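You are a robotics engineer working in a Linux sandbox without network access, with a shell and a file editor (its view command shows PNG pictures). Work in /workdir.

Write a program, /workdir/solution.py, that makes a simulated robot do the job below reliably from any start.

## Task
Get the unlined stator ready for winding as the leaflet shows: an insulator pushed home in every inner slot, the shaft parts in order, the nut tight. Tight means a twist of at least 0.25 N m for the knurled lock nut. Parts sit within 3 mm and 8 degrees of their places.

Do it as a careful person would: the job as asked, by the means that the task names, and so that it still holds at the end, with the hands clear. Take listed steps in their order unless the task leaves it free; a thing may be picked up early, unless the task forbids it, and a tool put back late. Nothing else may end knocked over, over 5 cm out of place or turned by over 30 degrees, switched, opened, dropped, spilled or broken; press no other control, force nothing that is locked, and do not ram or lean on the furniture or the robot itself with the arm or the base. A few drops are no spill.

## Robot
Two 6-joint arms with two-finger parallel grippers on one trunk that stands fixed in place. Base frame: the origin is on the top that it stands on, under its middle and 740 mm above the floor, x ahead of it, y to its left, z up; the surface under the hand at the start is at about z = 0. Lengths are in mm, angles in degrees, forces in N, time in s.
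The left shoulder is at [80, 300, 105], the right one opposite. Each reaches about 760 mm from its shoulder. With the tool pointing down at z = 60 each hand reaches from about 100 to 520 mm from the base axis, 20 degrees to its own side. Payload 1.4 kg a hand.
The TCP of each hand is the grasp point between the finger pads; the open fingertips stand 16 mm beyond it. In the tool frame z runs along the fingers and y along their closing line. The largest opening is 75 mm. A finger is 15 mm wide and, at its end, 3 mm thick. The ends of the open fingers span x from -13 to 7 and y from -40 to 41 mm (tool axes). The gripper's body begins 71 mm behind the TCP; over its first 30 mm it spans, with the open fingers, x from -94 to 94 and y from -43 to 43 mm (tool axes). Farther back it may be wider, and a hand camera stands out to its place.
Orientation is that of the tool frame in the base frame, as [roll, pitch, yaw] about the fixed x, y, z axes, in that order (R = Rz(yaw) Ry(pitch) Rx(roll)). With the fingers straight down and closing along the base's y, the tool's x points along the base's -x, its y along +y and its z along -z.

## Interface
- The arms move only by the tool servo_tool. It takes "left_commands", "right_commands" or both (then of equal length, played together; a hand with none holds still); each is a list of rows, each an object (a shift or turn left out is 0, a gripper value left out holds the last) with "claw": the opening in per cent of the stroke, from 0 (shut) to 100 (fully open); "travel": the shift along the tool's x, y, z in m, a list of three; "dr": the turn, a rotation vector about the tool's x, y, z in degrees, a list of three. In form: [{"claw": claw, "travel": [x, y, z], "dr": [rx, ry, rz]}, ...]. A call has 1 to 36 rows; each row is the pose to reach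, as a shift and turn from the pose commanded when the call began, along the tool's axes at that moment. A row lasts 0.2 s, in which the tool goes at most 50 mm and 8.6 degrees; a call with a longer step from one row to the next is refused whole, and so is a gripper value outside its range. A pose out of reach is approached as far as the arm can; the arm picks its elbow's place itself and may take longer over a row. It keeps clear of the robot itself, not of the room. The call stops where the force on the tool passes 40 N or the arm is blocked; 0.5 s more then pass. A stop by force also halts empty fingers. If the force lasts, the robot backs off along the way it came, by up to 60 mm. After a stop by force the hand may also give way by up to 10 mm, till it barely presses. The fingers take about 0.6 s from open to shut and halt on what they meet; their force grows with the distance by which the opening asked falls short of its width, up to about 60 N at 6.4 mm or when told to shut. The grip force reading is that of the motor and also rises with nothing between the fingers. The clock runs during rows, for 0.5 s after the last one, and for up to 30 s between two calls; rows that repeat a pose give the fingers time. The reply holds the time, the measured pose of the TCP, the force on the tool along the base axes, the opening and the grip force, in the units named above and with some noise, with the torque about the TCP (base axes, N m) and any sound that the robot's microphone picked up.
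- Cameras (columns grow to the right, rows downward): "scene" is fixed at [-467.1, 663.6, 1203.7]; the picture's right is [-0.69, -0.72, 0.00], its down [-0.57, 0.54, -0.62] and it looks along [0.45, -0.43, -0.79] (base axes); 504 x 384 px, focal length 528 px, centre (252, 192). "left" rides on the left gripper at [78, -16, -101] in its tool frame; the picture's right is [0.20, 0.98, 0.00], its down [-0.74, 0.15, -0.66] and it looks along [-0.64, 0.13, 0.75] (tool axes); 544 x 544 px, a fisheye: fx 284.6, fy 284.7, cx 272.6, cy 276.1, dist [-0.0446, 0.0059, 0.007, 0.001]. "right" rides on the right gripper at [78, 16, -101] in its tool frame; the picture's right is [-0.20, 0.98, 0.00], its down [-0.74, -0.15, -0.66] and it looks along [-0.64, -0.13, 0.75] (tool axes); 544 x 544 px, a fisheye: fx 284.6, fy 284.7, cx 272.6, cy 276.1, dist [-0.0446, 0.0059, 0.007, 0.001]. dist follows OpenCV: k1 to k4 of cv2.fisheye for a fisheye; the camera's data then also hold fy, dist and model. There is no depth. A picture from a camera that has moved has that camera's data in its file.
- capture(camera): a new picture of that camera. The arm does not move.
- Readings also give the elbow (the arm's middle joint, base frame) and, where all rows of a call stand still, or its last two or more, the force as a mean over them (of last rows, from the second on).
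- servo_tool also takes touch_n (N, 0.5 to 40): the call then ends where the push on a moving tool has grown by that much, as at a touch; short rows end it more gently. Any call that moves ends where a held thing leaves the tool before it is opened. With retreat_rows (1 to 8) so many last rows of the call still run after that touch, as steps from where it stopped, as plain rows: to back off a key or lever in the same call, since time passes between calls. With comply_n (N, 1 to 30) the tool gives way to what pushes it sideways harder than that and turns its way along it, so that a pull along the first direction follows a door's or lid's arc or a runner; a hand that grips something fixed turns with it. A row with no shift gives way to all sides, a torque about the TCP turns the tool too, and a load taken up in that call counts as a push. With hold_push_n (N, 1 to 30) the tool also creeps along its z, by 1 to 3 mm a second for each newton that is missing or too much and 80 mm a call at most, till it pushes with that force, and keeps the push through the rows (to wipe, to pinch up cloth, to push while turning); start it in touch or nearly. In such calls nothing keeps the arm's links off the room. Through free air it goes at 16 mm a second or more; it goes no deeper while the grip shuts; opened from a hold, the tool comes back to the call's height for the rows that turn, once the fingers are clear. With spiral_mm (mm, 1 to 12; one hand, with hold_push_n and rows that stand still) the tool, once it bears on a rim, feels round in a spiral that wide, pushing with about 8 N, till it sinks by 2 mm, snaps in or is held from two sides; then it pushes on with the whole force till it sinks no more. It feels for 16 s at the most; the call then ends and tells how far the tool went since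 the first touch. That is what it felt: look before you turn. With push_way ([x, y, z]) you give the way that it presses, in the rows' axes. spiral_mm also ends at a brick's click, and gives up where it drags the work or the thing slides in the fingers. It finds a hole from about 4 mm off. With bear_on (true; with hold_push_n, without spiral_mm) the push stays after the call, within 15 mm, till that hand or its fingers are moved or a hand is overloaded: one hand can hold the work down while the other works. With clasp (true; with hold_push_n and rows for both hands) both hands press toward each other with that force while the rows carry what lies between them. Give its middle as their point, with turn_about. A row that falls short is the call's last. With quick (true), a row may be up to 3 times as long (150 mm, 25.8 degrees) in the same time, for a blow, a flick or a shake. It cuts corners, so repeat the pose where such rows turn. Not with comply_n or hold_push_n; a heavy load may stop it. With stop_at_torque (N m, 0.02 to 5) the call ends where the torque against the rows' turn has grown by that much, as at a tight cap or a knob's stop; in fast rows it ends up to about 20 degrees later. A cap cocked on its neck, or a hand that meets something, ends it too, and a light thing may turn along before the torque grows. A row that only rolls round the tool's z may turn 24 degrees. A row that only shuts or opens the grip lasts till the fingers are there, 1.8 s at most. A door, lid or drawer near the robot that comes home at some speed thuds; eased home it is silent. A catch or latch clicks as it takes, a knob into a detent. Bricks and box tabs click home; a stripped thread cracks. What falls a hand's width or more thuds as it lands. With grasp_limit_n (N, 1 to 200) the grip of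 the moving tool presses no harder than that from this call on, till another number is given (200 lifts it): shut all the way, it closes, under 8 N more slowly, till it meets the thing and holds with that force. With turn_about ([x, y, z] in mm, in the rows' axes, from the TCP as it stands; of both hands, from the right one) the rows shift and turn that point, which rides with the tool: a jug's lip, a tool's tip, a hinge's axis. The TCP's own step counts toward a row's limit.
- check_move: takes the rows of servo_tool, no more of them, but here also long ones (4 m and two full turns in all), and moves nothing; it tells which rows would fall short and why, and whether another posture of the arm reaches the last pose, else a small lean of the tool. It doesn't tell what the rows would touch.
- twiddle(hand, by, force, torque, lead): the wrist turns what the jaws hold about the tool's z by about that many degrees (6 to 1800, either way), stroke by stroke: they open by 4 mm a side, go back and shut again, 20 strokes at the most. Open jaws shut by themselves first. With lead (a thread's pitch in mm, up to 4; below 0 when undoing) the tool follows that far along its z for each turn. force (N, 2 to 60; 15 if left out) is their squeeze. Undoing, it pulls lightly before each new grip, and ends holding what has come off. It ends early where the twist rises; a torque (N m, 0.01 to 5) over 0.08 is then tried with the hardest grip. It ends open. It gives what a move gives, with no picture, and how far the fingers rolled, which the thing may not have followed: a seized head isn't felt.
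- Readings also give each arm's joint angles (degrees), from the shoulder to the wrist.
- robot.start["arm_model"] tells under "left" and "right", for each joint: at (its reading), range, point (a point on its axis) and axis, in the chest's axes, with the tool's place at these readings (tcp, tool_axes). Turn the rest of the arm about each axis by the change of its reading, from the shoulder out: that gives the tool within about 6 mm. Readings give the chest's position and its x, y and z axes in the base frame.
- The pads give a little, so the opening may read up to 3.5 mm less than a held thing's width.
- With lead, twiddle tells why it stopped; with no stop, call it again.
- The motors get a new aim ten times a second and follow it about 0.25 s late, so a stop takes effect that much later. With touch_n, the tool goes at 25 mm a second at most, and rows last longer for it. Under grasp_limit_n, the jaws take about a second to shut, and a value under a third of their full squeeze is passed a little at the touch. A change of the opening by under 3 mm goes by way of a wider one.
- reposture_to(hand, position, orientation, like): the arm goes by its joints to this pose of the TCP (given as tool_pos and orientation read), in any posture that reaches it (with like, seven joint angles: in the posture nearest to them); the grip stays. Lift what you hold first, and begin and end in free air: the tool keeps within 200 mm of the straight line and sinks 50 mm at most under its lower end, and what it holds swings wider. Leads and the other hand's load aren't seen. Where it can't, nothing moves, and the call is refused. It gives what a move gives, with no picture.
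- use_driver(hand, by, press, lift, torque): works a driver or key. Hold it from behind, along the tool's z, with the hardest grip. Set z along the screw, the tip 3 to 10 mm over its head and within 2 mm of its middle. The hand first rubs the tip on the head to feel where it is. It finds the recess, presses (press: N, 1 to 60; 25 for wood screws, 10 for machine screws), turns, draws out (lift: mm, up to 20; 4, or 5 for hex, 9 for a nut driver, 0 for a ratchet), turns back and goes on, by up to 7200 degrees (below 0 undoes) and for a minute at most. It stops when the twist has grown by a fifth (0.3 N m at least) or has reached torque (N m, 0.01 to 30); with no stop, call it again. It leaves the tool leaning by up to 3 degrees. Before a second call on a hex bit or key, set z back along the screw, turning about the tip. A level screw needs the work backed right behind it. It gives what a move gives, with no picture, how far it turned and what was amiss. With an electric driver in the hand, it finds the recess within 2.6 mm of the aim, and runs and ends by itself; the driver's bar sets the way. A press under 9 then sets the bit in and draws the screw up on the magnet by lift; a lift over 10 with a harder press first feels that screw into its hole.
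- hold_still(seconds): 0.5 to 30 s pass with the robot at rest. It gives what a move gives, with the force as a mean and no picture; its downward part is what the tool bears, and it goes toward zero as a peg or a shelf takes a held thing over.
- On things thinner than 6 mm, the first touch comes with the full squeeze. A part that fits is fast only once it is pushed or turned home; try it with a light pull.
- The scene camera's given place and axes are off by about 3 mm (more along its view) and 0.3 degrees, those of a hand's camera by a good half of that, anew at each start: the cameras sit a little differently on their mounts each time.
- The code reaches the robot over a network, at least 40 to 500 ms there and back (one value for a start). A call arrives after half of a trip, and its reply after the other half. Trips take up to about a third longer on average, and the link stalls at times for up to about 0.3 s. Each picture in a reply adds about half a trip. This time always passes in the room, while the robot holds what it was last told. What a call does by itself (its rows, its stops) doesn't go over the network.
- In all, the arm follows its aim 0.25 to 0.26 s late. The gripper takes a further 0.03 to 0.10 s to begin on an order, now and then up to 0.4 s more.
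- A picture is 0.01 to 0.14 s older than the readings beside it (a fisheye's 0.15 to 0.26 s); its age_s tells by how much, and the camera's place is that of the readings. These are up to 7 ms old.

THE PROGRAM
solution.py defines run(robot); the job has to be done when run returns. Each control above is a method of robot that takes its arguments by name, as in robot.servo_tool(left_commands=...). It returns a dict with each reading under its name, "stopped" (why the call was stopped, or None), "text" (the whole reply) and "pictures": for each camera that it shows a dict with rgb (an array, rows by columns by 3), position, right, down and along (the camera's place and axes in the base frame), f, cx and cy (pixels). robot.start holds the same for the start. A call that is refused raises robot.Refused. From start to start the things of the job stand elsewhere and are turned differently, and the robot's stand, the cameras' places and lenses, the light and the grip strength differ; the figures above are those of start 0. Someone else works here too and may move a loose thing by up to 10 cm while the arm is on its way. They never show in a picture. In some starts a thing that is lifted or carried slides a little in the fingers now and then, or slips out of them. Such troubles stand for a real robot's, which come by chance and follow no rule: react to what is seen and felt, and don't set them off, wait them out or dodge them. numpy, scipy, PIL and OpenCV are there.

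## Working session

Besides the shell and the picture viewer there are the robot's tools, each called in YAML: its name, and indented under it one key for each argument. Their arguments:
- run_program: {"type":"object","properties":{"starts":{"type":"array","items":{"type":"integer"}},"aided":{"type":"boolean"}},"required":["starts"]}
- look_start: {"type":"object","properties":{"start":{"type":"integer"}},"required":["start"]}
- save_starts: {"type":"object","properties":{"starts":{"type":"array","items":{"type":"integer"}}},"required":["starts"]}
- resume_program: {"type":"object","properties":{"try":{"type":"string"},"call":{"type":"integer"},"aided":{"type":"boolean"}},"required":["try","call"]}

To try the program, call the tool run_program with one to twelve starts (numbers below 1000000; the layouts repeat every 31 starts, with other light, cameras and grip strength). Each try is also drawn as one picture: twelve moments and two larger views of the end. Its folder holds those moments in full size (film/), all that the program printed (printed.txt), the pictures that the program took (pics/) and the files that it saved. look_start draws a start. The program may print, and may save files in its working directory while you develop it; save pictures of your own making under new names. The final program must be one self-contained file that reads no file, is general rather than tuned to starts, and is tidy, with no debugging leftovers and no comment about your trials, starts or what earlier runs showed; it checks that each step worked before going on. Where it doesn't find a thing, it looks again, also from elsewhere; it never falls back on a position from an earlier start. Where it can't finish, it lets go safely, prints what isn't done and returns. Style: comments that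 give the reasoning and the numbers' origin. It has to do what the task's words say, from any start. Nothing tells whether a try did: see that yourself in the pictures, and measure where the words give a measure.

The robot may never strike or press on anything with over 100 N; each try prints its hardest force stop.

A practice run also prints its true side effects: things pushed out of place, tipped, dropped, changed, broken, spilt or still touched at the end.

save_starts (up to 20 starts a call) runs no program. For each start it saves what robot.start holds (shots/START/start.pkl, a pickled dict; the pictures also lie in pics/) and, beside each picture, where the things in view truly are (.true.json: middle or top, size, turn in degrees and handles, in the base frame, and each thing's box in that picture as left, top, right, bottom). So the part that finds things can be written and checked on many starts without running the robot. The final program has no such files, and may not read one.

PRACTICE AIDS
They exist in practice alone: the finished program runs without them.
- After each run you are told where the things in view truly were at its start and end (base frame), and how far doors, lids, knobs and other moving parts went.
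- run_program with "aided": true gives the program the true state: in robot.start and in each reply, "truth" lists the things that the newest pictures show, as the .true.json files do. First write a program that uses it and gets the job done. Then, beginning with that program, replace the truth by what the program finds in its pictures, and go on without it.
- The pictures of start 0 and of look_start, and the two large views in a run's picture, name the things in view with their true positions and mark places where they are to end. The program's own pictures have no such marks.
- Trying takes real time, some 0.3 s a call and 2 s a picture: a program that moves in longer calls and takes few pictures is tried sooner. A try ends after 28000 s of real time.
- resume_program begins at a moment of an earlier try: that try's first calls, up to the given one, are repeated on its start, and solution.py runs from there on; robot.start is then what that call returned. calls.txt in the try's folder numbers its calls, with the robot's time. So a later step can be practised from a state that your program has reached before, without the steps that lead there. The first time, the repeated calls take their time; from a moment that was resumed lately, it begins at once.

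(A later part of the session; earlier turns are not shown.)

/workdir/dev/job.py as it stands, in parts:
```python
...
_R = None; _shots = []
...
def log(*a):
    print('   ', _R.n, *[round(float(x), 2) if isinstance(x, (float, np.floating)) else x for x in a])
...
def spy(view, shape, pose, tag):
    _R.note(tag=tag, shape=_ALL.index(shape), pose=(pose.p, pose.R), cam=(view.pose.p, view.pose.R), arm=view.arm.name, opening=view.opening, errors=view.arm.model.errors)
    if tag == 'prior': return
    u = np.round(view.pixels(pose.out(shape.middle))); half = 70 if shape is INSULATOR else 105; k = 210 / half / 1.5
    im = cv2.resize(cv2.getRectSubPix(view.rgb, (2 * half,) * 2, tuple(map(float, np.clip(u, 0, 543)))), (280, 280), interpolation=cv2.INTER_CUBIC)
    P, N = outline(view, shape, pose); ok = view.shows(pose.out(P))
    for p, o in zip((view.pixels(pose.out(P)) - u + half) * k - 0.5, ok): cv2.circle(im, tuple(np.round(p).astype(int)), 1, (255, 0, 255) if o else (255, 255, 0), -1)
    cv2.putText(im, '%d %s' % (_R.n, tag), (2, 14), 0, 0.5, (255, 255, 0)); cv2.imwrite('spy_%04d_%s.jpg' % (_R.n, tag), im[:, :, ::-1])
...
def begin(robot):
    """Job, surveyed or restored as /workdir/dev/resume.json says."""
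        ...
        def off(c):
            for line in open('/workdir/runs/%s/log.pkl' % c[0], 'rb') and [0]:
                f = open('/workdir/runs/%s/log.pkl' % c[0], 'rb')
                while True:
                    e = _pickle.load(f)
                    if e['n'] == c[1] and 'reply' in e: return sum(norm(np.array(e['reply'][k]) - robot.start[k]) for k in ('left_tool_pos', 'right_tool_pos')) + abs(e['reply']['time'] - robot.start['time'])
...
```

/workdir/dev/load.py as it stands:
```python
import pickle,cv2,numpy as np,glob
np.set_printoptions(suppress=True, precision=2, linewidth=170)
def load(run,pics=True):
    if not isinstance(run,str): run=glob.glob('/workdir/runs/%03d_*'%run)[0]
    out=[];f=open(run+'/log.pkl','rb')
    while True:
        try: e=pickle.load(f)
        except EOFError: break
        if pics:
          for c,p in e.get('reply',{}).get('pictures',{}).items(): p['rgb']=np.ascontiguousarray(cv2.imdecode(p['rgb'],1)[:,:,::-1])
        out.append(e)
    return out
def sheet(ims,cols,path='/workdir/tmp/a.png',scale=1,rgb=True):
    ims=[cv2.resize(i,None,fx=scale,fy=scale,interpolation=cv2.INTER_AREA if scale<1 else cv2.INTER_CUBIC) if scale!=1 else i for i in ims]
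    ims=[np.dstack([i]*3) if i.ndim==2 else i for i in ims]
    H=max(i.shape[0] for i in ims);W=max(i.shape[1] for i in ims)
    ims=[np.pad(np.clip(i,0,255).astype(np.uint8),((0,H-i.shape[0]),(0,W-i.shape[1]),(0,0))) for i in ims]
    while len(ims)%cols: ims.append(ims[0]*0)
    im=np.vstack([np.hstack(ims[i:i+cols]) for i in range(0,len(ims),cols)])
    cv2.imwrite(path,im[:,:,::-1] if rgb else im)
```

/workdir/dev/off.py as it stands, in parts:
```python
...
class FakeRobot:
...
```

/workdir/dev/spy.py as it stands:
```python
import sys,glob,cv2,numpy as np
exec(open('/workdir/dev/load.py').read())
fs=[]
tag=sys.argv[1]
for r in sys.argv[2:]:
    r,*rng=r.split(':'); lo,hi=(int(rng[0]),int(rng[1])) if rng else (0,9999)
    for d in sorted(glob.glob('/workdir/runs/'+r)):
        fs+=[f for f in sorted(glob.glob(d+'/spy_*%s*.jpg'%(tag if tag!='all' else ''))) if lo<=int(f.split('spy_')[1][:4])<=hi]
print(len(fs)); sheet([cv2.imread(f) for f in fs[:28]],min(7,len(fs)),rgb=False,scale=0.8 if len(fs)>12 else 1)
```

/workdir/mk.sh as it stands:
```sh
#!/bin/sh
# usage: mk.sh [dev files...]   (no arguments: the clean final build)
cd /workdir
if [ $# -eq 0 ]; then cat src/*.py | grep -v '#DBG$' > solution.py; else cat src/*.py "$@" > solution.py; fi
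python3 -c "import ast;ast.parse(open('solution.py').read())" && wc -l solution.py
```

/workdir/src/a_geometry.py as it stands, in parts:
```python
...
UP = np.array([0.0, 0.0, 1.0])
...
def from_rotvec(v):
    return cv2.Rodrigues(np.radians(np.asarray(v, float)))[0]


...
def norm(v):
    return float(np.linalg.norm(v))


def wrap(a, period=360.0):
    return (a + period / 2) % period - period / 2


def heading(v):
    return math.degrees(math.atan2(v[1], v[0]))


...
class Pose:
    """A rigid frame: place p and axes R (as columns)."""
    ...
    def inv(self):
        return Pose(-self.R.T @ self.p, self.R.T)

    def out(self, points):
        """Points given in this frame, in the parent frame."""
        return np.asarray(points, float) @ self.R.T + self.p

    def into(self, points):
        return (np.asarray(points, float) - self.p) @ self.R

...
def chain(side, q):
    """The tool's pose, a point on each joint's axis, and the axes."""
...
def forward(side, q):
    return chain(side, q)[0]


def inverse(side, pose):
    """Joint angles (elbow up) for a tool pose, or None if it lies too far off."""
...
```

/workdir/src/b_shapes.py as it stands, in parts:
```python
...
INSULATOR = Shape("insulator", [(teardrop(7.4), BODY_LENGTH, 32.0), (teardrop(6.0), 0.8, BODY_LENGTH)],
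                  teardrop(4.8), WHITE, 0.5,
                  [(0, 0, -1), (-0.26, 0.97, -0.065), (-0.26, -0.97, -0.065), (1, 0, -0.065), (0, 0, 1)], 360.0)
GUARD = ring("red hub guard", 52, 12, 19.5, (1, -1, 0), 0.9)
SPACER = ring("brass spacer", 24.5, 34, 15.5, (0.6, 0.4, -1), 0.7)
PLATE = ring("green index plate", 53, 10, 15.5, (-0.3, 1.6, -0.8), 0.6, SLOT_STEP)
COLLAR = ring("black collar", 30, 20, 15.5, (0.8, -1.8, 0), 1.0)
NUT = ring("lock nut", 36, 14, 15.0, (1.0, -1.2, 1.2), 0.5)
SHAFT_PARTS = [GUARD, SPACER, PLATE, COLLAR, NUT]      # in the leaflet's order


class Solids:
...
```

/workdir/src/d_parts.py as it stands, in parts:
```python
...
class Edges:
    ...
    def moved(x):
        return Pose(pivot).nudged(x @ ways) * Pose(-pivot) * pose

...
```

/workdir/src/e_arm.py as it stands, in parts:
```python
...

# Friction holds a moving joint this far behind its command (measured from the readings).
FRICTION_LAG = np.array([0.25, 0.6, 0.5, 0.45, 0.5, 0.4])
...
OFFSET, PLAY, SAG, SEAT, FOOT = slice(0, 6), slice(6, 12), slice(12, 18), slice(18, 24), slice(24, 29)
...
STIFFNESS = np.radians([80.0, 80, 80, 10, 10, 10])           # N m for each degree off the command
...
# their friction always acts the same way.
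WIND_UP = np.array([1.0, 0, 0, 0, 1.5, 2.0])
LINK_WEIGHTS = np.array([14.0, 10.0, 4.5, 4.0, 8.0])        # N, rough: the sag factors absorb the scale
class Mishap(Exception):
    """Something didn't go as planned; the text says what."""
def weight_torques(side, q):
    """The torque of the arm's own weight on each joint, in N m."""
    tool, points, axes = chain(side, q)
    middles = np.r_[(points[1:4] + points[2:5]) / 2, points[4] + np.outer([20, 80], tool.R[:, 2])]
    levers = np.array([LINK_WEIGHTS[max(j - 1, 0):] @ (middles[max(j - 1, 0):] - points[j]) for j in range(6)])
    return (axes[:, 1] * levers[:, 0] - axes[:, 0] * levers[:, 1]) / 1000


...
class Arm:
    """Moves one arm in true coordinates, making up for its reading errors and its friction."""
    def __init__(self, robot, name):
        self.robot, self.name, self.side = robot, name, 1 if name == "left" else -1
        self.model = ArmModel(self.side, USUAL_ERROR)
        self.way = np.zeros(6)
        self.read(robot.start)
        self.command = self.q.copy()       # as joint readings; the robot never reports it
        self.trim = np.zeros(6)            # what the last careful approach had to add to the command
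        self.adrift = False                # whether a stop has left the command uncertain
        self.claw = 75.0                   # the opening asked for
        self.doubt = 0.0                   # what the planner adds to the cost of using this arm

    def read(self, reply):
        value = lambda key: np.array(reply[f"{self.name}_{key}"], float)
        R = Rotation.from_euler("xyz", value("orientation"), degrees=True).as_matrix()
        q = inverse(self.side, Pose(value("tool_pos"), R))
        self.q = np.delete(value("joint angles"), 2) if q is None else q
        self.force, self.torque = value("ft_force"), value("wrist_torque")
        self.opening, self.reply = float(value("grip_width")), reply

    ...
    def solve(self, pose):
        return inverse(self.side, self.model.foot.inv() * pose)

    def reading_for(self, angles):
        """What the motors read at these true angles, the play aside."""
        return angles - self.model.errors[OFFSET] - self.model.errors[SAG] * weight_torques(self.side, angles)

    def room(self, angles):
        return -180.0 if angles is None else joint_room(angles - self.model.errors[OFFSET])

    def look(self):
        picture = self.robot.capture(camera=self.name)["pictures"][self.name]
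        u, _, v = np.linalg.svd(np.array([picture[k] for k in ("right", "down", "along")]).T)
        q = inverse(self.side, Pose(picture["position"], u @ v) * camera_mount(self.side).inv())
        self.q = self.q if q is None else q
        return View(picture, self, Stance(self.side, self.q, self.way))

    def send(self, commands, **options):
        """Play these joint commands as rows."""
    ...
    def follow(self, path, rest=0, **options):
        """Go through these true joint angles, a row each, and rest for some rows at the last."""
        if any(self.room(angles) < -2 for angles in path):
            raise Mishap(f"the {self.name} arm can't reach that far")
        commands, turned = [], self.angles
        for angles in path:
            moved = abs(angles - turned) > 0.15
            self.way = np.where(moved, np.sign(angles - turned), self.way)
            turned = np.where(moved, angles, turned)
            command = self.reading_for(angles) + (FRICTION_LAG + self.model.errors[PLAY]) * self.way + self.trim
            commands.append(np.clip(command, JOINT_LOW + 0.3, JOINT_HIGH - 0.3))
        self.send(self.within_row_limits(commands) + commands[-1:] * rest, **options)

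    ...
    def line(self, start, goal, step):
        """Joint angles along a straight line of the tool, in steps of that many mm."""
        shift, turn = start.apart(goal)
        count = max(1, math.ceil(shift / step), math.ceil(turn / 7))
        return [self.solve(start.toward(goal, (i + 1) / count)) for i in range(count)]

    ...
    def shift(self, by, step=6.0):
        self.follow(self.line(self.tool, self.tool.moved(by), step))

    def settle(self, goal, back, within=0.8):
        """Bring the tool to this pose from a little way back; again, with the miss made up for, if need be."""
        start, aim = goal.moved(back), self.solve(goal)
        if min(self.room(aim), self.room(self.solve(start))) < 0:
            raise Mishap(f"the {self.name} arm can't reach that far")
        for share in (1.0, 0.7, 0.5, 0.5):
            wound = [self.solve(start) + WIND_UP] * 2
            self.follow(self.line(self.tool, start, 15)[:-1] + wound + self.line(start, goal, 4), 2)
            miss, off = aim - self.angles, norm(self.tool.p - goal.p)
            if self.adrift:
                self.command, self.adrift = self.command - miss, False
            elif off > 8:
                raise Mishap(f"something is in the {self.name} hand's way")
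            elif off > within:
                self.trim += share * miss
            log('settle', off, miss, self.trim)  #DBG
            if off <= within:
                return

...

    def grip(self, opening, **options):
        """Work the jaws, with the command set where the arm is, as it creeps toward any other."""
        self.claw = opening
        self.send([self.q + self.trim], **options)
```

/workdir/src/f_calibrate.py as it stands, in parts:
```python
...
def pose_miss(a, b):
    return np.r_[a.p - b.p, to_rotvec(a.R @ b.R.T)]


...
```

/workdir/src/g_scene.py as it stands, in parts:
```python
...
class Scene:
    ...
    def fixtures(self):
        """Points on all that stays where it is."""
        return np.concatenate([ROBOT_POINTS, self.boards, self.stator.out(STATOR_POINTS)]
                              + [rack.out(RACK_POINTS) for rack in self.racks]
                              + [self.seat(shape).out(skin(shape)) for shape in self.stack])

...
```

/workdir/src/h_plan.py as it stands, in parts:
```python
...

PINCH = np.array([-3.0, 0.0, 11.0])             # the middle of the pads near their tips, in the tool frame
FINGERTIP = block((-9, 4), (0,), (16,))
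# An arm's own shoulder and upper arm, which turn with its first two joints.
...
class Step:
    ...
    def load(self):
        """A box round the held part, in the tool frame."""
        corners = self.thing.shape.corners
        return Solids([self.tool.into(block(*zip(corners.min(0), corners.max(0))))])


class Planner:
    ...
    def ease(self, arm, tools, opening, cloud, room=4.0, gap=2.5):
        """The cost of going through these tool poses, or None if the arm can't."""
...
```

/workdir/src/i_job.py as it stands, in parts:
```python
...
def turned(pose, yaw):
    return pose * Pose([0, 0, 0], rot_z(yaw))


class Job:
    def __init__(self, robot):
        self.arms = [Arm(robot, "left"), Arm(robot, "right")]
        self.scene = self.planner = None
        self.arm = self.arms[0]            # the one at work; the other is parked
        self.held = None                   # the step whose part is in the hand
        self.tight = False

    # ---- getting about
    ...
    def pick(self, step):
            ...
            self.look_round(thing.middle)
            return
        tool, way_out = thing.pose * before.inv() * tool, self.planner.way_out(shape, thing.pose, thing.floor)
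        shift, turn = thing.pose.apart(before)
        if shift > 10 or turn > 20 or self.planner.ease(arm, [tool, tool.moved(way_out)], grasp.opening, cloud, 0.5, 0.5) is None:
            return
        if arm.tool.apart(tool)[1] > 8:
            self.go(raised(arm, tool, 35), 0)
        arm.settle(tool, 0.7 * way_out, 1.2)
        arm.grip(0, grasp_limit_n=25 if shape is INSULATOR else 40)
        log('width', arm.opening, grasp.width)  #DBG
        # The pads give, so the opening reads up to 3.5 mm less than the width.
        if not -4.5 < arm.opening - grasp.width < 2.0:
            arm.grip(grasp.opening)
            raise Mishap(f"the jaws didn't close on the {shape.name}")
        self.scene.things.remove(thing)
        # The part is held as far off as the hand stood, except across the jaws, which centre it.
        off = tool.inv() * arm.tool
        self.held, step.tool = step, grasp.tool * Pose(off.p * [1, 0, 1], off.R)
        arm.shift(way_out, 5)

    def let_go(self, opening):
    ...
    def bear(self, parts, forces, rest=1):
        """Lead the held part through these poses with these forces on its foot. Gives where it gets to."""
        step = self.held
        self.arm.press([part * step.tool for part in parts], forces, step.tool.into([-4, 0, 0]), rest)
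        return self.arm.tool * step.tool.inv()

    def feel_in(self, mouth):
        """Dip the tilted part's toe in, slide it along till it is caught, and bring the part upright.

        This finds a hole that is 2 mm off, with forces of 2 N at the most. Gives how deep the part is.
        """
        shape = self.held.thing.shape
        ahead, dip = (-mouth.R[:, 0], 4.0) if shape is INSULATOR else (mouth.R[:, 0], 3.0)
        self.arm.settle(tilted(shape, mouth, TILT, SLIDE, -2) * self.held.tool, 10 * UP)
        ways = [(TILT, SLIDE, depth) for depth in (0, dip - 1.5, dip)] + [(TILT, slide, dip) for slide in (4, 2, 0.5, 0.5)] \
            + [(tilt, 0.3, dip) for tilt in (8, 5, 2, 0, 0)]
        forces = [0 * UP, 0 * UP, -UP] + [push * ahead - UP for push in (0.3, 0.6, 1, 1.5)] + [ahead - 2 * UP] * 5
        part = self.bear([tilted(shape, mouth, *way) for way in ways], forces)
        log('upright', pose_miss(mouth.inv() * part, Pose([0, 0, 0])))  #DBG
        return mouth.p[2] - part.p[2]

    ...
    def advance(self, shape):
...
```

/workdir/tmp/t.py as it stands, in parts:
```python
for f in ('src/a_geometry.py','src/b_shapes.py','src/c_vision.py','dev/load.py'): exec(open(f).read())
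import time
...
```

resume_program:
  try: "016_start0"
  call: 78
  aided: true

```text
start 0: the program ran to its end; ended at 402 s after 135 calls; force stops 0; side effects: lin nut is still touched; picture: runs/017_start0/film.png
truly, at the start (base frame, mm): slot insulator middle [141.0, 460.0, 16.0], turned 78.0 degrees; slot insulator middle [182.0, 381.0, 16.0], turned -119.0 degrees; slot insulator middle [305.0, 354.0, 16.0], turned 147.0 degrees; slot insulator middle [238.0, 327.0, 28.0], turned -4.0 degrees; slot insulator middle [322.0, 295.0, 16.0], turned -4.0 degrees; slot insulator middle [234.0, 259.0, 28.0], turned -4.0 degrees; slot insulator middle [399.0, 237.0, 16.0], turned -169.0 degrees; slot insulator middle [396.0, 28.0, 16.0], turned 84.0 degrees; slot insulator middle [289.0, -61.0, 16.0], turned -75.0 degrees; slot insulator middle [164.0, -15.0, 28.0], turned 163.0 degrees; slot insulator middle [140.0, -52.0, 28.0], turned -11.0 degrees; slot insulator middle [134.0, -86.0, 28.0], turned -11.0 degrees; slot insulator middle [104.0, -146.0, 28.0], turned -13.0 degrees; slot insulator middle [106.0, -186.0, 16.0], turned -143.0 degrees; red hub guard middle [338.0, 477.0, 6.0], turned -139.0 degrees; brass shaft spacer middle [351.0, 247.0, 17.0], turned 120.0 degrees
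truly, at the end (base frame, mm): slot insulator middle [249.0, 62.0, 73.0], turned -142.0 degrees; slot insulator middle [182.0, 381.0, 16.0], turned -119.0 degrees; slot insulator middle [305.0, 354.0, 16.0], turned 147.0 degrees; slot insulator middle [238.0, 327.0, 28.0], turned -4.0 degrees; slot insulator middle [321.0, 119.0, 73.0], turned 38.0 degrees; slot insulator middle [234.0, 259.0, 28.0], turned -4.0 degrees; slot insulator middle [399.0, 237.0, 16.0], turned -169.0 degrees; slot insulator middle [396.0, 28.0, 16.0], turned 84.0 degrees; slot insulator middle [289.0, -61.0, 16.0], turned -75.0 degrees; slot insulator middle [164.0, -15.0, 28.0], turned 163.0 degrees; slot insulator middle [140.0, -52.0, 28.0], turned -11.0 degrees; slot insulator middle [134.0, -86.0, 28.0], turned -11.0 degrees; slot insulator middle [104.0, -146.0, 28.0], turned -13.0 degrees; slot insulator middle [106.0, -186.0, 16.0], turned -143.0 degrees; red hub guard middle [285.0, 90.0, 84.0], turned 170.0 degrees; brass shaft spacer middle [285.0, 90.0, 107.0], turned 41.0 degrees
 169 settle 2.37 [ 0.1 -0.3 -0.2  0.   0.2  0.1] [ 0.2 -0.4 -0.1 -1.2  0.1  0.2]
    170 settle 0.98 [-0.1 -0.1 -0.1  0.2  0.  -0. ] [ 0.1 -0.5 -0.1 -1.1  0.1  0.2]
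    171 upright [ 1.8 -0.3 -7.6 -0.1  0.3  0.1]
    172 lower 19.55 [  1.1   0.1 -21.1   0.    0.1  -0.2]
    173 lower 33.14 [  0.9  -0.3 -34.8   0.2   0.1   0.1]
    174 lower 39.5 [  0.7  -0.1 -39.8  -0.    0.1   0. ]
STEP n=176 t=323 black collar [ 187.8 -252.5   10. ] up left yaw 0 lean 28 -> None
    178 match 0.69
    178 close look True [0.4 0.6 0.  0.  0.  0. ]
    179 settle 3.53 [-0.1  0.  -0.4  1.2 -0.1 -0.1] [ 0.  -0.4 -0.5  0.1 -0.   0.1]
MISHAP something is in the left hand's way
STEP n=181 t=333 black collar [ 188.2 -251.9   10. ] up left yaw 0 lean 36 -> None
    183 match 0.77
    183 close look True [0.  1.6 0.  0.  0.  0. ]
    184 settle 4.0 [-0.   0.2  0.3 -0.   0.1 -0.1] [-0.  -0.2 -0.2  0.1  0.1  0. ]
    185 settle 0.95 [-0.  -0.3  0.9 -0.7  0.   0.3] [-0.  -0.2 -0.2  0.1  0.1  0. ]
    186 width 29.0 30.0
    189 lock 8 [-0.5 -0.4  0.6]
    189 prior [ 0.3  0.1  1.1  0.  -0.1  0.4]
    189 in hand 0.74 [-0.2 -0.3  1.4  0.1  2.1  0.4]
    190 settle 2.83 [ 0.1 -0.2  0.5 -1.1 -0.6  0.2] [ 0.1 -0.4  0.2 -1.  -0.6  0.3]
    191 settle 0.84 [ 0.2  0.3 -0.5  0.5  0.2  0.1] [ 0.2 -0.2 -0.1 -0.7 -0.4  0.3]
    192 settle 1.42 [-0.2 -0.2  0.1  0.2  0.  -0.3] [ 0.1 -0.3 -0.1 -0.6 -0.4  0.2]
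    193 settle 0.93 [ 0.   0.1 -0.1 -0.1  0.2  0.1] [ 0.1 -0.2 -0.1 -0.7 -0.3  0.2]
    194 upright [ 0.7  0.1 -8.4 -0.4  0.2  0.2]
    195 lower 20.36 [  0.7   0.4 -19.    0.4   0.1   0. ]
    196 lower 29.5 [  0.3   0.5 -29.2   0.4  -0.2  -0.2]
STEP n=198 t=369 lock nut [ 436.8 -233.1    7. ] up right yaw 0 lean 28 -> None
    201 match 0.8
    201 close look True [-0.3  0.1  0.   0.   0.   0. ]
    203 settle 1.34 [-0.1  0.3 -0.3  0.  -0.1 -0. ] [-0.1  0.3 -0.3  0.  -0.1 -0. ]
    204 settle 1.07 [ 0.2 -0.   0.2 -0.1  0.4  0.2] [-0.1  0.3 -0.3  0.  -0.1 -0. ]
    205 width 34.8 36.0
    208 lock 11 [-0.7  0.3  0.2]
    208 prior [-1.4  0.  -1.  -0.   0.1  0. ]
    208 in hand 0.81 [-1.   0.1 -0.3 -0.  -0.1  0. ]
    209 settle 3.73 [ 0.2 -0.7  0.4 -0.7  0.   0.1] [ 0.  -0.3  0.1 -0.7 -0.1  0.1]
    210 settle 3.01 [-0.1 -0.4 -0.  -0.1 -0.1  0. ] [ 0.  -0.6  0.1 -0.8 -0.2  0.1]
    211 settle 2.71 [-0.1  0.2 -0.8  0.5 -0.  -0. ] [-0.  -0.5 -0.3 -0.6 -0.2  0.1]
    212 settle 0.63 [ 0.1 -0.1  0.2 -0.4  0.1 -0. ] [-0.  -0.5 -0.3 -0.6 -0.2  0.1]
    213 upright [-1.2  0.3 -0.7  0.3 -0.5  0.3]
```

```bash
cd /workdir; head -n 95 runs/017_start0/printed.txt | cut -c1-130; python3 dev/spy.py all '017_*'
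```

```text
resumed 016_start0 78 0.4181540550351866
STEP n=78 t=127 insulator [140.3 461.2  15.6] up left yaw 0 lean 0 -> 8
    80 match 0.82
    80 close look True [-0.1 -0.1  0.   0.   0.   2.2]
    81 settle 1.24 [-0.3 -0.2 -0.  -0.  -0.1 -0.3] [-0.3 -0.2 -0.  -0.  -0.1 -0.3]
    82 settle 2.04 [ 0.3  0.4  0.  -0.3 -0.1  0.2] [-0.1  0.   0.  -0.2 -0.1 -0.2]
    83 settle 0.84 [ 0.2  0.  -0.2  0.1  0.1  0.2] [-0.1  0.   0.  -0.2 -0.1 -0.2]
    84 width 14.5 14.8
    88 lock 13 [0.1 0.2 0.2]
    88 prior [ 0.4  0.   0.4  0.   0.  -0. ]
    88 in hand 0.62 [-0.2  0.5 -0.4  0.  -1.5 -0. ]
    89 settle 1.54 [ 0.4 -0.3  0.2 -0.1  0.2  0.5] [ 0.3 -0.2  0.2 -0.4  0.1  0.4]
    90 settle 1.28 [-0.3  0.4 -0.5  0.4 -0.1 -0.3] [ 0.1  0.  -0.1 -0.1  0.   0.2]
    91 settle 0.69 [-0.1 -0.1  0.   0.1 -0.1 -0.1] [ 0.1  0.  -0.1 -0.1  0.   0.2]
    92 upright [ 0.6  1.3 -6.   0.  -0.2  0.3]
    93 down [  1.3   1.3 -11.   -0.2  -0.2  -0.2]
    97 pushed [-0.5 -1.2  0.7] left -0.74
STEP n=98 t=170 insulator [321.9 295.8  15.6] up left yaw 0 lean 0 -> 1
    100 match 0.8
    100 close look True [ 0.6 -0.2  0.   0.   0.   3.2]
    101 settle 1.4 [-0.1  0.1  0.2 -0.3 -0.2 -0.2] [-0.   0.1  0.1 -0.4 -0.2 -0. ]
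    102 settle 0.45 [ 0.1 -0.2  0.2 -0.1  0.2 -0.1] [-0.   0.1  0.1 -0.4 -0.2 -0. ]
    103 width 13.9 14.8
    106 lock 14 [-0.5  0.1  0. ]
    106 prior [-0.3  0.1  0.4  0.1 -0.1  0. ]
    106 in hand 0.68 [ 0.2  0.6  0.4  0.1 -1.1  0. ]
    107 settle 1.31 [ 0.2 -0.  -0.2  0.2  0.2  0.5] [ 0.2  0.1 -0.1 -0.2  0.1  0.5]
    108 settle 1.43 [-0.1  0.1  0.2 -0.1 -0.1 -0.5] [ 0.1  0.2  0.  -0.3 -0.   0.2]
    109 settle 1.79 [ 0.1 -0.3  0.   0.2  0.1 -0.1] [ 0.2  0.   0.  -0.2  0.   0.1]
    110 settle 0.59 [-0.1 -0.2  0.3 -0.1 -0.1  0.2] [ 0.2  0.   0.  -0.2  0.   0.1]
    111 upright [ 0.3 -0.3 -8.4  0.4 -0.1 -0. ]
    112 down [  1.9  -0.9 -11.8   0.1  -0.3  -0. ]
    116 pushed [1.2 0.6 0.5] left -0.52
STEP n=117 t=209 red hub guard [338.2 476.8   6. ] up left yaw 0 lean 20 -> None
    119 match 0.89
    119 close look True [-0.1 -0.1  0.   0.   0.   0. ]
    121 settle 0.83 [-0.  -0.3  0.1 -0.1  0.1  0.1] [ 0.2  0.   0.  -0.2  0.   0.1]
    122 width 49.8 52.0
    125 lock 9 [0.2 0.2 0.3]
    125 prior [-1.  -0.   1.4 -0.1 -0.   0.3]
    125 in hand 0.81 [-0.6  0.2  2.3 -0.1  1.   0.3]
    126 settle 0.76 [ 0.2 -0.3  0.3 -0.3  0.1  0.1] [ 0.2  0.   0.  -0.2  0.   0.1]
    127 upright [ 3.6 -1.8 -8.1 -0.3 -0.1  0.1]
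    128 lower 20.12 [ -1.4  -1.  -23.4  -0.1   0.7  -0.1]
    129 lower 35.39 [ -1.6  -1.1 -39.9  -0.2   0.9  -0.2]
    130 lower 51.89 [ -1.5  -0.9 -55.2  -0.1   0.6  -0.1]
    131 lower 67.18 [ -1.5  -0.6 -70.3  -0.    0.5  -0.1]
    132 lower 82.27 [  0.3   0.1 -85.6   0.1   0.2  -0.2]
STEP n=134 t=242 brass spacer [350.9 247.1  17. ] up left yaw 0 lean 28 -> None
    136 match 0.86
    136 close look True [ 0.  -0.2  0.   0.   0.   0. ]
    138 settle 1.62 [-0.   0.3 -0.2 -0.2  0.1  0.1] [ 0.1  0.4 -0.1 -0.5  0.1  0.2]
    139 settle 2.69 [-0.2 -0.5  0.1  0.5  0.  -0.2] [-0.   0.  -0.1 -0.1  0.1  0.1]
    140 settle 0.74 [ 0.1 -0.3  0.3 -0.2 -0.1  0.1] [-0.   0.  -0.1 -0.1  0.1  0.1]
    141 width 24.0 24.5
    144 lock 10 [-0.1 -0.1  0.2]
    144 prior [-0.8 -0.1  0.  -0.2 -0.1 -0.1]
    144 in hand 0.88 [-0.   0.2  0.6 -0.2 -0.8 -0.1]
    145 settle 2.91 [ 0.3 -0.4  0.2 -0.8 -0.2  0.2] [ 0.3 -0.4  0.2 -0.9 -0.   0.3]
    146 settle 0.98 [-0.2 -0.2  0.1 -0.1 -0.2 -0.1] [ 0.1 -0.5  0.2 -1.  -0.1  0.2]
    147 settle 0.67 [-0.1  0.3 -0.2  0.1 -0.2 -0.1] [ 0.1 -0.5  0.2 -1.  -0.1  0.2]
    148 upright [ 2.2  0.3 -7.  -0.  -0.1 -0.2]
    149 lower 18.97 [  1.3   1.1 -21.6  -0.    0.2   0.1]
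    150 lower 33.65 [  1.1   1.  -35.2  -0.    0.1   0.1]
    151 lower 47.25 [  0.9   1.  -49.5  -0.    0.2   0.1]
    152 lower 61.54 [  1.1   1.  -63.1  -0.1   0.2   0.1]
    153 lower 73.5 [  0.8   0.9 -73.4   0.3  -0.2  -0.2]
STEP n=155 t=282 green index plate [399.7 -35.7   5. ] up left yaw 0 lean 20 -> None
    157 match 0.5
    157 close look True [-0.4 -0.5  0.   0.   0.   2.8]
    159 settle 4.82 [-0.   0.7 -0.4  1.   0.1  0. ] [ 0.1  0.1 -0.2  0.1 -0.   0.2]
    160 settle 1.45 [-0.1  0.   0.2 -0.1  0.1  0. ] [-0.   0.1 -0.1 -0.   0.   0.2]
    161 settle 2.44 [ 0.2 -0.1  0.6 -0.4  0.2  0.2] [ 0.1  0.1  0.2 -0.3  0.1  0.3]
    162 settle 0.7 [ 0.1 -0.1  0.1 -0.1  0.1  0.1] [ 0.1  0.1  0.2 -0.3  0.1  0.3]
    163 width 52.4 53.0
    166 lock 8 [ 0.2 -0.   0.3]
    166 prior [-0.4  0.  -0.1  0.  -0.  -0. ]
    166 in hand 0.58 [ 0.1  0.1  0.7  0.  -0.  -0. ]
    166 notches -0.11 0.59
    167 settle 4.77 [-0.1 -0.7  0.2 -1.1 -0.3 -0.2] [ 0.  -0.6  0.4 -1.3 -0.1  0. ]
    168 settle 1.94 [ 0.1  0.5 -0.5  0.1  0.1  0.2] [ 0.1 -0.2 -0.  -1.2 -0.   0.1]
    169 settle 2.37 [ 0.1 -0.3 -0.2  0.   0.2  0.1] [ 0.2 -0.4 -0.1 -1.2  0.1  0.2]
    170 settle 0.98 [-0.1 -0.1 -0.1  0.2  0.  -0. ] [ 0.1 -0.5 -0.1 -1.1  0.1  0.2]
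    171 upright [ 1.8 -0.3 -7.6 -0.1  0.3  0.1]
    172 lower 19.55 [  1.1   0.1 -21.1   0.    0.1  -0.2]
    173 lower 33.14 [  0.9  -0.3 -34.8   0.2   0.1   0.1]
    174 lower 39.5 [  0.7  -0.1 -39.8  -0.    0.1   0. ]
STEP n=176 t=323 black collar [ 187.8 -252.5   10. ] up left yaw 0 lean 28 -> None
    178 match 0.69
    178 close look True [0.4 0.6 0.  0.  0.  0. ]
    179 settle 3.53 [-0.1  0.  -0.4  1.2 -0.1 -0.1] [ 0.  -0.4 -0.5  0.1 -0.   0.1]
MISHAP something is in the left hand's way
STEP n=181 t=333 black collar [ 188.2 -251.9   10. ] up left yaw 0 lean 36 -> None
    183 match 0.77
    183 close look True [0.  1.6 0.  0.  0.  0. ]
15
```

View /workdir/tmp/a.png

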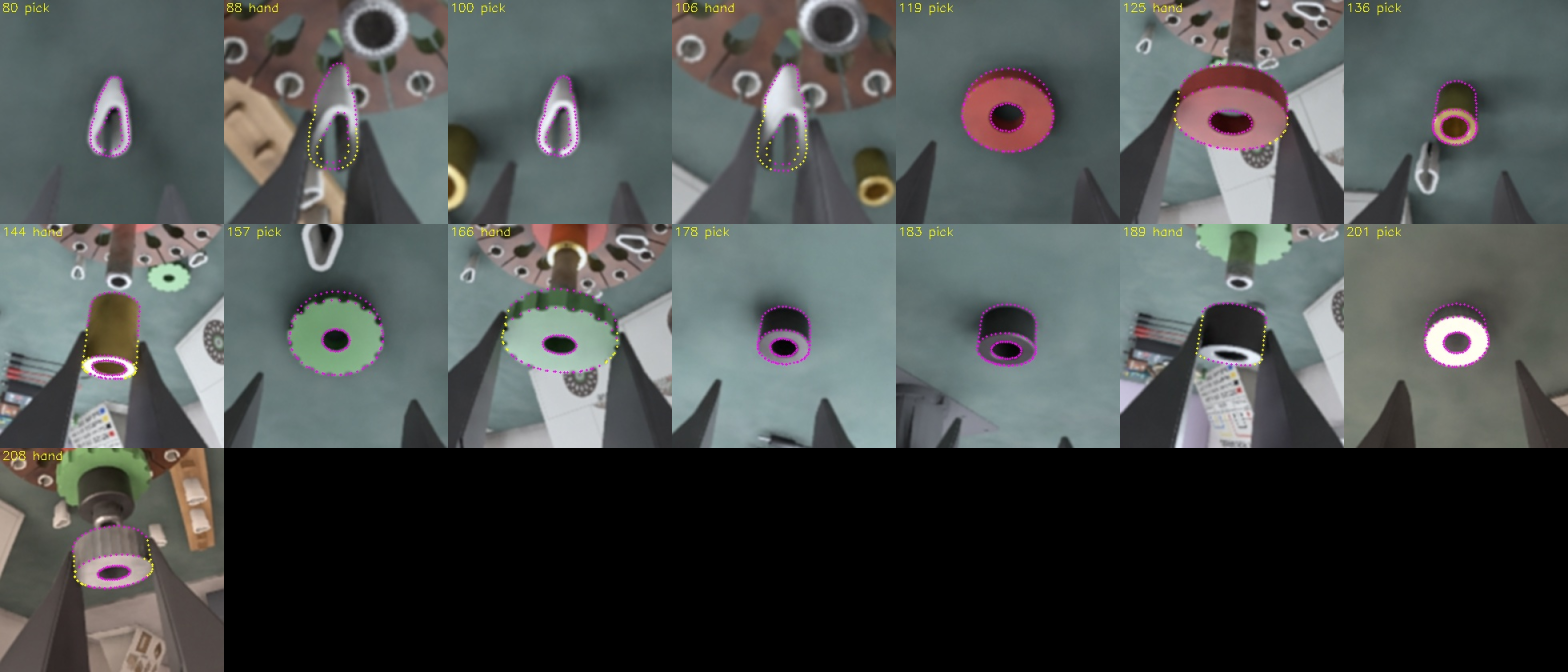

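```bash
cd /workdir && export OMP_NUM_THREADS=1 && cat > tmp/q4.py <<'EOF'
exec(open('dev/off.py').read())
def data(run,name,cmd0=None):
    L=load(run,False);rb=FakeRobot();rb.start=L[0]['reply'];a=Arm(rb,name);C=forward(a.side,a.q if cmd0 is None else cmd0);out=[];way=np.zeros(6)
    for e in L:
        rows=e.get('args',{}).get(name+'_commands') if e['call']=='servo_tool' else None
        if not rows: continue
        Q=[inverse(a.side,C)]+[inverse(a.side,C*Pose(np.array(r['travel'])*1000,from_rotvec(r['dr']))) for r in rows]
        C=forward(a.side,Q[-1]);a.read(e['reply']);Q=np.array(Q)
        # play operator
        x=prev.copy() if out else a.q.copy();d=np.zeros(6)
        for q in Q:
            xn=np.clip(x,q-FRICTION_LAG,q+FRICTION_LAG);d=np.where(abs(xn-x)>1e-3,np.sign(xn-x),d);x=xn
        prev=a.q.copy()
        out.append((e['n'],len(rows),Q[-1]-a.q,d,weight_torques(a.side,a.q),a.opening,Q[-1]-Q[max(0,len(Q)-5)],a.q.copy()))
    return out
if __name__=='__main__':
  st=pickle.load(open('runs/016_start0/state_78.pkl','rb'))
  D=data('runs/017_start0','left',st['arms']['left'][1])
  ns=[int(l.split()[0]) for l in open('runs/017_start0/printed.txt') if ' settle ' in l]+[180]
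  for d in D:
    if d[0] in ns: print(d[0],d[2],d[3].astype(int),d[4][1:4].round(1),d[6][1:4].round(1))
EOF
python3 tmp/q4.py
```

```text
81 [-0.55  0.36  0.5  -0.47 -0.54 -0.7 ] [-1  1  1 -1 -1 -1] [4.1 5.1 0. ] [ 0.5  1.2 -1.7]
82 [-0.25  0.74  0.51 -0.76 -0.65 -0.51] [-1  1  1 -1 -1 -1] [4.  5.1 0. ] [ 0.5  1.2 -1.7]
83 [-0.17  0.66  0.35 -0.61 -0.5  -0.4 ] [-1  1  1 -1 -1 -1] [4.  5.1 0. ] [ 0.5  1.2 -1.7]
89 [ 0.01 -0.84  0.74 -0.79 -0.39 -0.02] [-1 -1  1 -1 -1 -1] [6.4 5.5 0.1] [-0.   1.5 -1.5]
90 [-0.26 -0.48  0.28 -0.38 -0.49 -0.28] [-1 -1  1 -1 -1 -1] [6.4 5.5 0.1] [-0.   1.5 -1.5]
91 [-0.31  0.55  0.43 -0.39 -0.55 -0.34] [-1  1  1 -1 -1 -1] [6.4 5.5 0.1] [-0.   1.5 -1.5]
101 [-0.29  0.72  0.62 -0.84 -0.65 -0.4 ] [-1  1  1 -1 -1 -1] [6.7 5.1 0. ] [ 0.5  1.  -1.5]
102 [-0.17  0.49  0.79 -0.94 -0.44 -0.48] [-1  1  1 -1 -1 -1] [6.7 5.1 0. ] [ 0.5  1.  -1.5]
107 [-0.04 -0.49  0.4  -0.67 -0.4   0.09] [-1 -1  1 -1 -1 -1] [7.  5.6 0.1] [-0.   1.6 -1.5]
108 [-0.18 -0.37  0.55 -0.77 -0.52 -0.37] [-1  0  1 -1 -1 -1] [6.9 5.6 0.1] [-0.   1.6 -1.5]
109 [-0.06  0.49  0.53 -0.56 -0.41 -0.32] [-1  1  1 -1 -1 -1] [7.  5.5 0.1] [-0.   1.6 -1.5]
110 [-0.21 -0.78  0.8  -0.78 -0.54 -0.03] [-1 -1  1 -1 -1 -1] [7.  5.6 0.1] [-0.   1.6 -1.5]
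121 [-0.12  0.38  0.66 -0.71 -0.4  -0.17] [-1  1  1 -1 -1 -1] [6.8 5.5 0.5] [ 0.6  1.  -1.6]
126 [ 0.07 -0.86  0.85 -0.93 -0.34 -0.16] [-1 -1  1 -1 -1 -1] [4.1 6.3 1. ] [-0.3  1.8 -1.5]
138 [-0.11  0.99  0.35 -0.9  -0.35 -0.17] [-1  1  1 -1 -1 -1] [4.4 5.9 0.8] [ 0.6  1.1 -1.8]
139 [-0.35  0.46  0.45 -0.44 -0.32 -0.35] [-1  1  1 -1 -1 -1] [4.5 5.9 0.8] [ 0.6  1.1 -1.8]
140 [-0.22  0.35  0.68 -0.76 -0.43 -0.23] [-1  1  1 -1 -1 -1] [4.5 5.9 0.8] [ 0.6  1.1 -1.8]
145 [ 0.01 -1.01  0.66 -1.34 -0.49 -0.14] [-1 -1  1 -1 -1 -1] [4.1 6.1 0.8] [-0.4  1.9 -1.5]
146 [-0.2  -1.18  0.71 -1.41 -0.65 -0.27] [-1 -1  1 -1 -1 -1] [4.  6.1 0.8] [-0.4  1.9 -1.5]
147 [-0.22 -0.87  0.49 -1.28 -0.81 -0.37] [-1 -1  1 -1 -1 -1] [4.  6.1 0.9] [-0.4  1.9 -1.5]
159 [-0.19  0.73  0.26 -0.36 -0.48 -0.23] [-1  1  1 -1 -1 -1] [11.6  5.8  0.4] [ 0.2  1.1 -1.4]
160 [-0.28  0.75  0.46 -0.51 -0.4  -0.22] [-1  1  1 -1 -1 -1] [11.7  5.7  0.4] [ 0.2  1.1 -1.4]
161 [-0.07  0.63  1.02 -0.9  -0.23 -0.05] [-1  1  1 -1 -1 -1] [11.7  5.7  0.4] [ 0.2  1.1 -1.4]
162 [-0.08  0.57  0.79 -0.8  -0.24 -0.07] [-1  1  1 -1 -1 -1] [11.7  5.7  0.4] [ 0.2  1.1 -1.4]
167 [-0.22 -1.18  0.86 -1.76 -0.59 -0.37] [-1 -1  1 -1 -1 -1] [4.3 6.2 0.9] [-0.3  1.8 -1.5]
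168 [-0.1  -0.7   0.32 -1.62 -0.46 -0.22] [-1 -1  1 -1 -1 -1] [4.1 6.2 0.9] [-0.3  1.8 -1.5]
169 [-0.03 -1.15  0.32 -1.62 -0.33 -0.15] [-1 -1  1 -1 -1 -1] [4.3 6.2 0.9] [-0.3  1.8 -1.5]
170 [-0.17 -1.11  0.34 -1.46 -0.41 -0.23] [-1 -1  1 -1 -1 -1] [4.2 6.2 0.9] [-0.3  1.8 -1.5]
179 [-0.2  -1.   -0.   -0.31 -0.51 -0.29] [-1 -1  1 -1 -1 -1] [13.3  6.3  0.9] [ 0.   1.4 -1.5]
180 [-0.17 -0.45  0.91 -0.77 -0.45 -0.11] [-1 -1  1 -1 -1 -1] [13.3  6.3  0.9] [ 0.   1.4 -1.5]
184 [-0.25 -0.76  0.25 -0.32 -0.43 -0.37] [-1 -1  1 -1 -1 -1] [13.5  6.1  0.7] [-0.1  1.7 -1.6]
185 [-0.26 -1.08  1.11 -1.06 -0.42 -0.02] [-1 -1  1 -1 -1 -1] [13.5  6.1  0.6] [-0.1  1.7 -1.6]
190 [-0.17 -0.97  0.71 -1.48 -1.05 -0.14] [-1 -1  1 -1 -1 -1] [3.2 6.3 1. ] [-0.2  1.7 -1.4]
191 [-0.02 -0.71  0.2  -1.   -0.81 -0.02] [-1 -1  1 -1 -1 -1] [3.2 6.4 1. ] [-1.5  1.7 -1.4]
192 [-0.27 -0.96  0.49 -0.99 -0.86 -0.31] [-1 -1  1 -1 -1 -1] [3.2 6.3 1. ] [-1.5  1.7 -1.4]
193 [-0.12 -0.81  0.34 -1.19 -0.62 -0.12] [-1 -1  1 -1 -1 -1] [3.2 6.3 1. ] [-1.5  1.7 -1.4]
```

```bash
cd /workdir && python3 - <<'EOF'
s=open('src/e_arm.py').read()
s=s.replace("WIND_UP = np.array([1.0, 0, 0, 0, 1.5, 2.0])","WIND_UP = np.array([1.0, 0.8, 0, 0, 1.5, 2.0])")
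s=s.replace('''        self.claw = 75.0 ''','''        self.burden = 0.0                  # the weight of what the hand carries, in N
        self.claw = 75.0 ''')
s=s.replace('''            command = self.reading_for(angles) + (FRICTION_LAG + self.model.errors[PLAY]) * self.way + self.trim
''','''            command = self.reading_for(angles) + (FRICTION_LAG + self.model.errors[PLAY]) * self.way + self.trim \\
                + self.springs(angles, PINCH)[:, 2] * self.burden
''')
s=s.replace('''    def room(self, angles):''','''    def springs(self, angles, point):
        """How far each joint's command must lead it for each N and each N m exerted at this point of the tool."""
        tool, joints, axes = chain(self.side, angles)
        return np.c_[np.cross(axes, (tool.out(point) - joints) / 1000), axes] / STIFFNESS[:, None]

    def room(self, angles):''')
i=s.index('    def settle(');j=s.index('    def grip(')
s=s[:i]+'''    def settle(self, goal, back, within):
        """Bring the tool to this pose from a little way back. Friction scatters each approach by a
        millimetre or so; after a larger miss it is made again, with part of the miss made up for."""
        start, aim, trim = goal.moved(back), self.solve(goal), self.trim
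        if min(self.room(aim), self.room(self.solve(start))) < 0:
            raise Mishap(f"the {self.name} arm can't reach that far")
        wound = self.solve(start)
        wound += WIND_UP * np.where(wound < aim - 0.1, -1, 1) * (abs(wound - aim) < 1.0)
        for _ in range(5):
            self.follow(self.line(self.tool, start, 15)[:-1] + [wound] * 2 + self.line(start, goal, 4), 2)
            miss, off = aim - self.angles, self.tool.p - goal.p
            log('settle', norm(off), miss, self.trim)  #DBG
            if self.adrift:
                self.command, self.adrift = self.command - miss, False
            else:
                self.trim = np.clip(self.trim + miss * (0.6 if norm(off) > within else 0.2), -1, 1)
            if norm(off) < within:
                return
            within += 0.15
        if norm(off) > 4:
            self.trim = trim
            raise Mishap(f"something is in the {self.name} hand's way")

    def press(self, tools, loads, point, rest=1, **options):
        """Go through these tool poses, with the springs of the joints stretched so far that the tool
        bears on what it meets with these loads: a force (N) at this point of it, then a torque (N m)."""
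        path = [self.solve(tool) for tool in tools]
        if any(angles is None for angles in path):
            raise Mishap(f"the {self.name} arm can't reach that far")
        self.follow([angles + self.springs(angles, point)[:, :len(load)] @ load for angles, load in zip(path, loads)],
                    rest, **options)

    def exerted(self, point):
        """The force and the torque that the tool exerts at this point, from how far the joints trail."""
        return np.linalg.solve(self.springs(self.angles, point), self.command - self.q - self.trim - FRICTION_LAG * self.way)

'''+s[j:]
s=s.replace("self.send([self.q + self.trim], **options)","self.send([self.q + self.trim + self.springs(self.q, PINCH)[:, 2] * self.burden], **options)")
s=s.replace("# Friction holds a moving","PINCH = np.array([-3.0, 0.0, 11.0])    # the middle of the pads near their tips, in the tool frame\n# Friction holds a moving")
open('src/e_arm.py','w').write(s)
s=open('src/h_plan.py').read()
s=s.replace("PINCH = np.array([-3.0, 0.0, 11.0])             # the middle of the pads near their tips, in the tool frame\n","")
open('src/h_plan.py','w').write(s)
s=open('src/b_shapes.py').read()
s=s.replace('''SHAFT_PARTS = [GUARD, SPACER, PLATE, COLLAR, NUT]      # in the leaflet's order
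''','''SHAFT_PARTS = [GUARD, SPACER, PLATE, COLLAR, NUT]      # in the leaflet's order
WEIGHTS = {INSULATOR: 0.0, GUARD: 0.25, SPACER: 0.75, PLATE: 1.0, COLLAR: 0.6, NUT: 0.7}   # N, from the wrist's sag
''')
open('src/b_shapes.py','w').write(s)
s=open('src/i_job.py').read()
s=s.replace("0.7 * way_out, 1.2)","0.7 * way_out, 1.4)").replace("* self.held.tool, 10 * UP)","* self.held.tool, 10 * UP, 1.1)")
s=s.replace('''        arm.shift(way_out, 5)
''','''        arm.burden = WEIGHTS[shape]
        arm.shift(way_out, 5)
''')
s=s.replace('''        self.held = None
        self.arm.grip(opening)
''','''        self.held, self.arm.burden = None, 0.0
        self.arm.grip(opening)
''')
open('src/i_job.py','w').write(s)
EOF
cat > dev/r2.py <<'EOF'
def nut_truth():
    return [(t['centre'], t['yaw'], t['tilt']) for t in _R.last.get('truth', []) if 'nut' in t['name'] or 'stator' in t['name'] or 'plate' in t['name']]
def screw_on(self, top):
    arm, step = self.arm, self.held
    cloud = self.scene.fixtures()
    def ok(t): return self.planner.ease(arm, [turned(top, t).moved(-d * UP) * step.tool for d in (0, 10)], 46, cloud, 2.5, 2.0) is not None
    hi = next(t for t in range(0, 200, 5) if not ok(t + 5)); lo = next(t for t in range(0, -200, -5) if not ok(t - 5))
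    print('range', lo, hi)
    axis = step.tool.into([0, 0, 0]); now = 0; depth = 0.0
    for stroke in range(30):
        turns = np.linspace(now, lo, math.ceil((now - lo) / 7) + 1)[1:]
        part = self.bear([turned(top, t).moved(-depth * UP) for t in turns], [-3 * UP] * len(turns), 2)
        rel = pose_miss(top.inv() * part, Pose([0, 0, 0])); depth = -rel[2]; w = arm.exerted(axis)
        log('stroke', stroke, rel, 'short', wrap(heading((top.inv() * part).R[:, 0]) - lo), w[:3], str(w[3:].round(2).tolist()), arm.torque.tolist(), arm.opening, nut_truth(), [k for k in arm.reply if 'sound' in k or 'heard' in k])
        if stroke in (0, 3): v = arm.look(); spy(v, NUT, part, 'nut')
        if stroke == 5: break
        arm.burden = 0; arm.grip(44)
        back = np.linspace(lo, hi, math.ceil((hi - lo) / 7) + 1)[1:]
        arm.follow([arm.solve(turned(top, t).moved(-depth * UP) * step.tool) for t in back], 1)
        log('back', pose_miss(top.inv() * arm.tool * step.tool.inv(), Pose([0, 0, 0])), nut_truth())
        arm.grip(0); now = hi
        log('shut', pose_miss(top.inv() * arm.tool * step.tool.inv(), Pose([0, 0, 0])), arm.opening)
    raise SystemExit
Job.screw_on = screw_on
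def run(robot):
    job = begin(robot)
    try: job.advance(NUT)
    except SystemExit: pass
EOF
echo '[["017_start0",198]]' > dev/resume.json; ./mk.sh dev/hooks.py dev/job.py dev/r2.py; sed -n 197,200p runs/017_start0/calls.txt | cut -c1-150
```

```text
1902 solution.py
197 367.2 s servo_tool
198 368.6 s servo_tool
199 373.3 s servo_tool
200 376.9 s servo_tool
```

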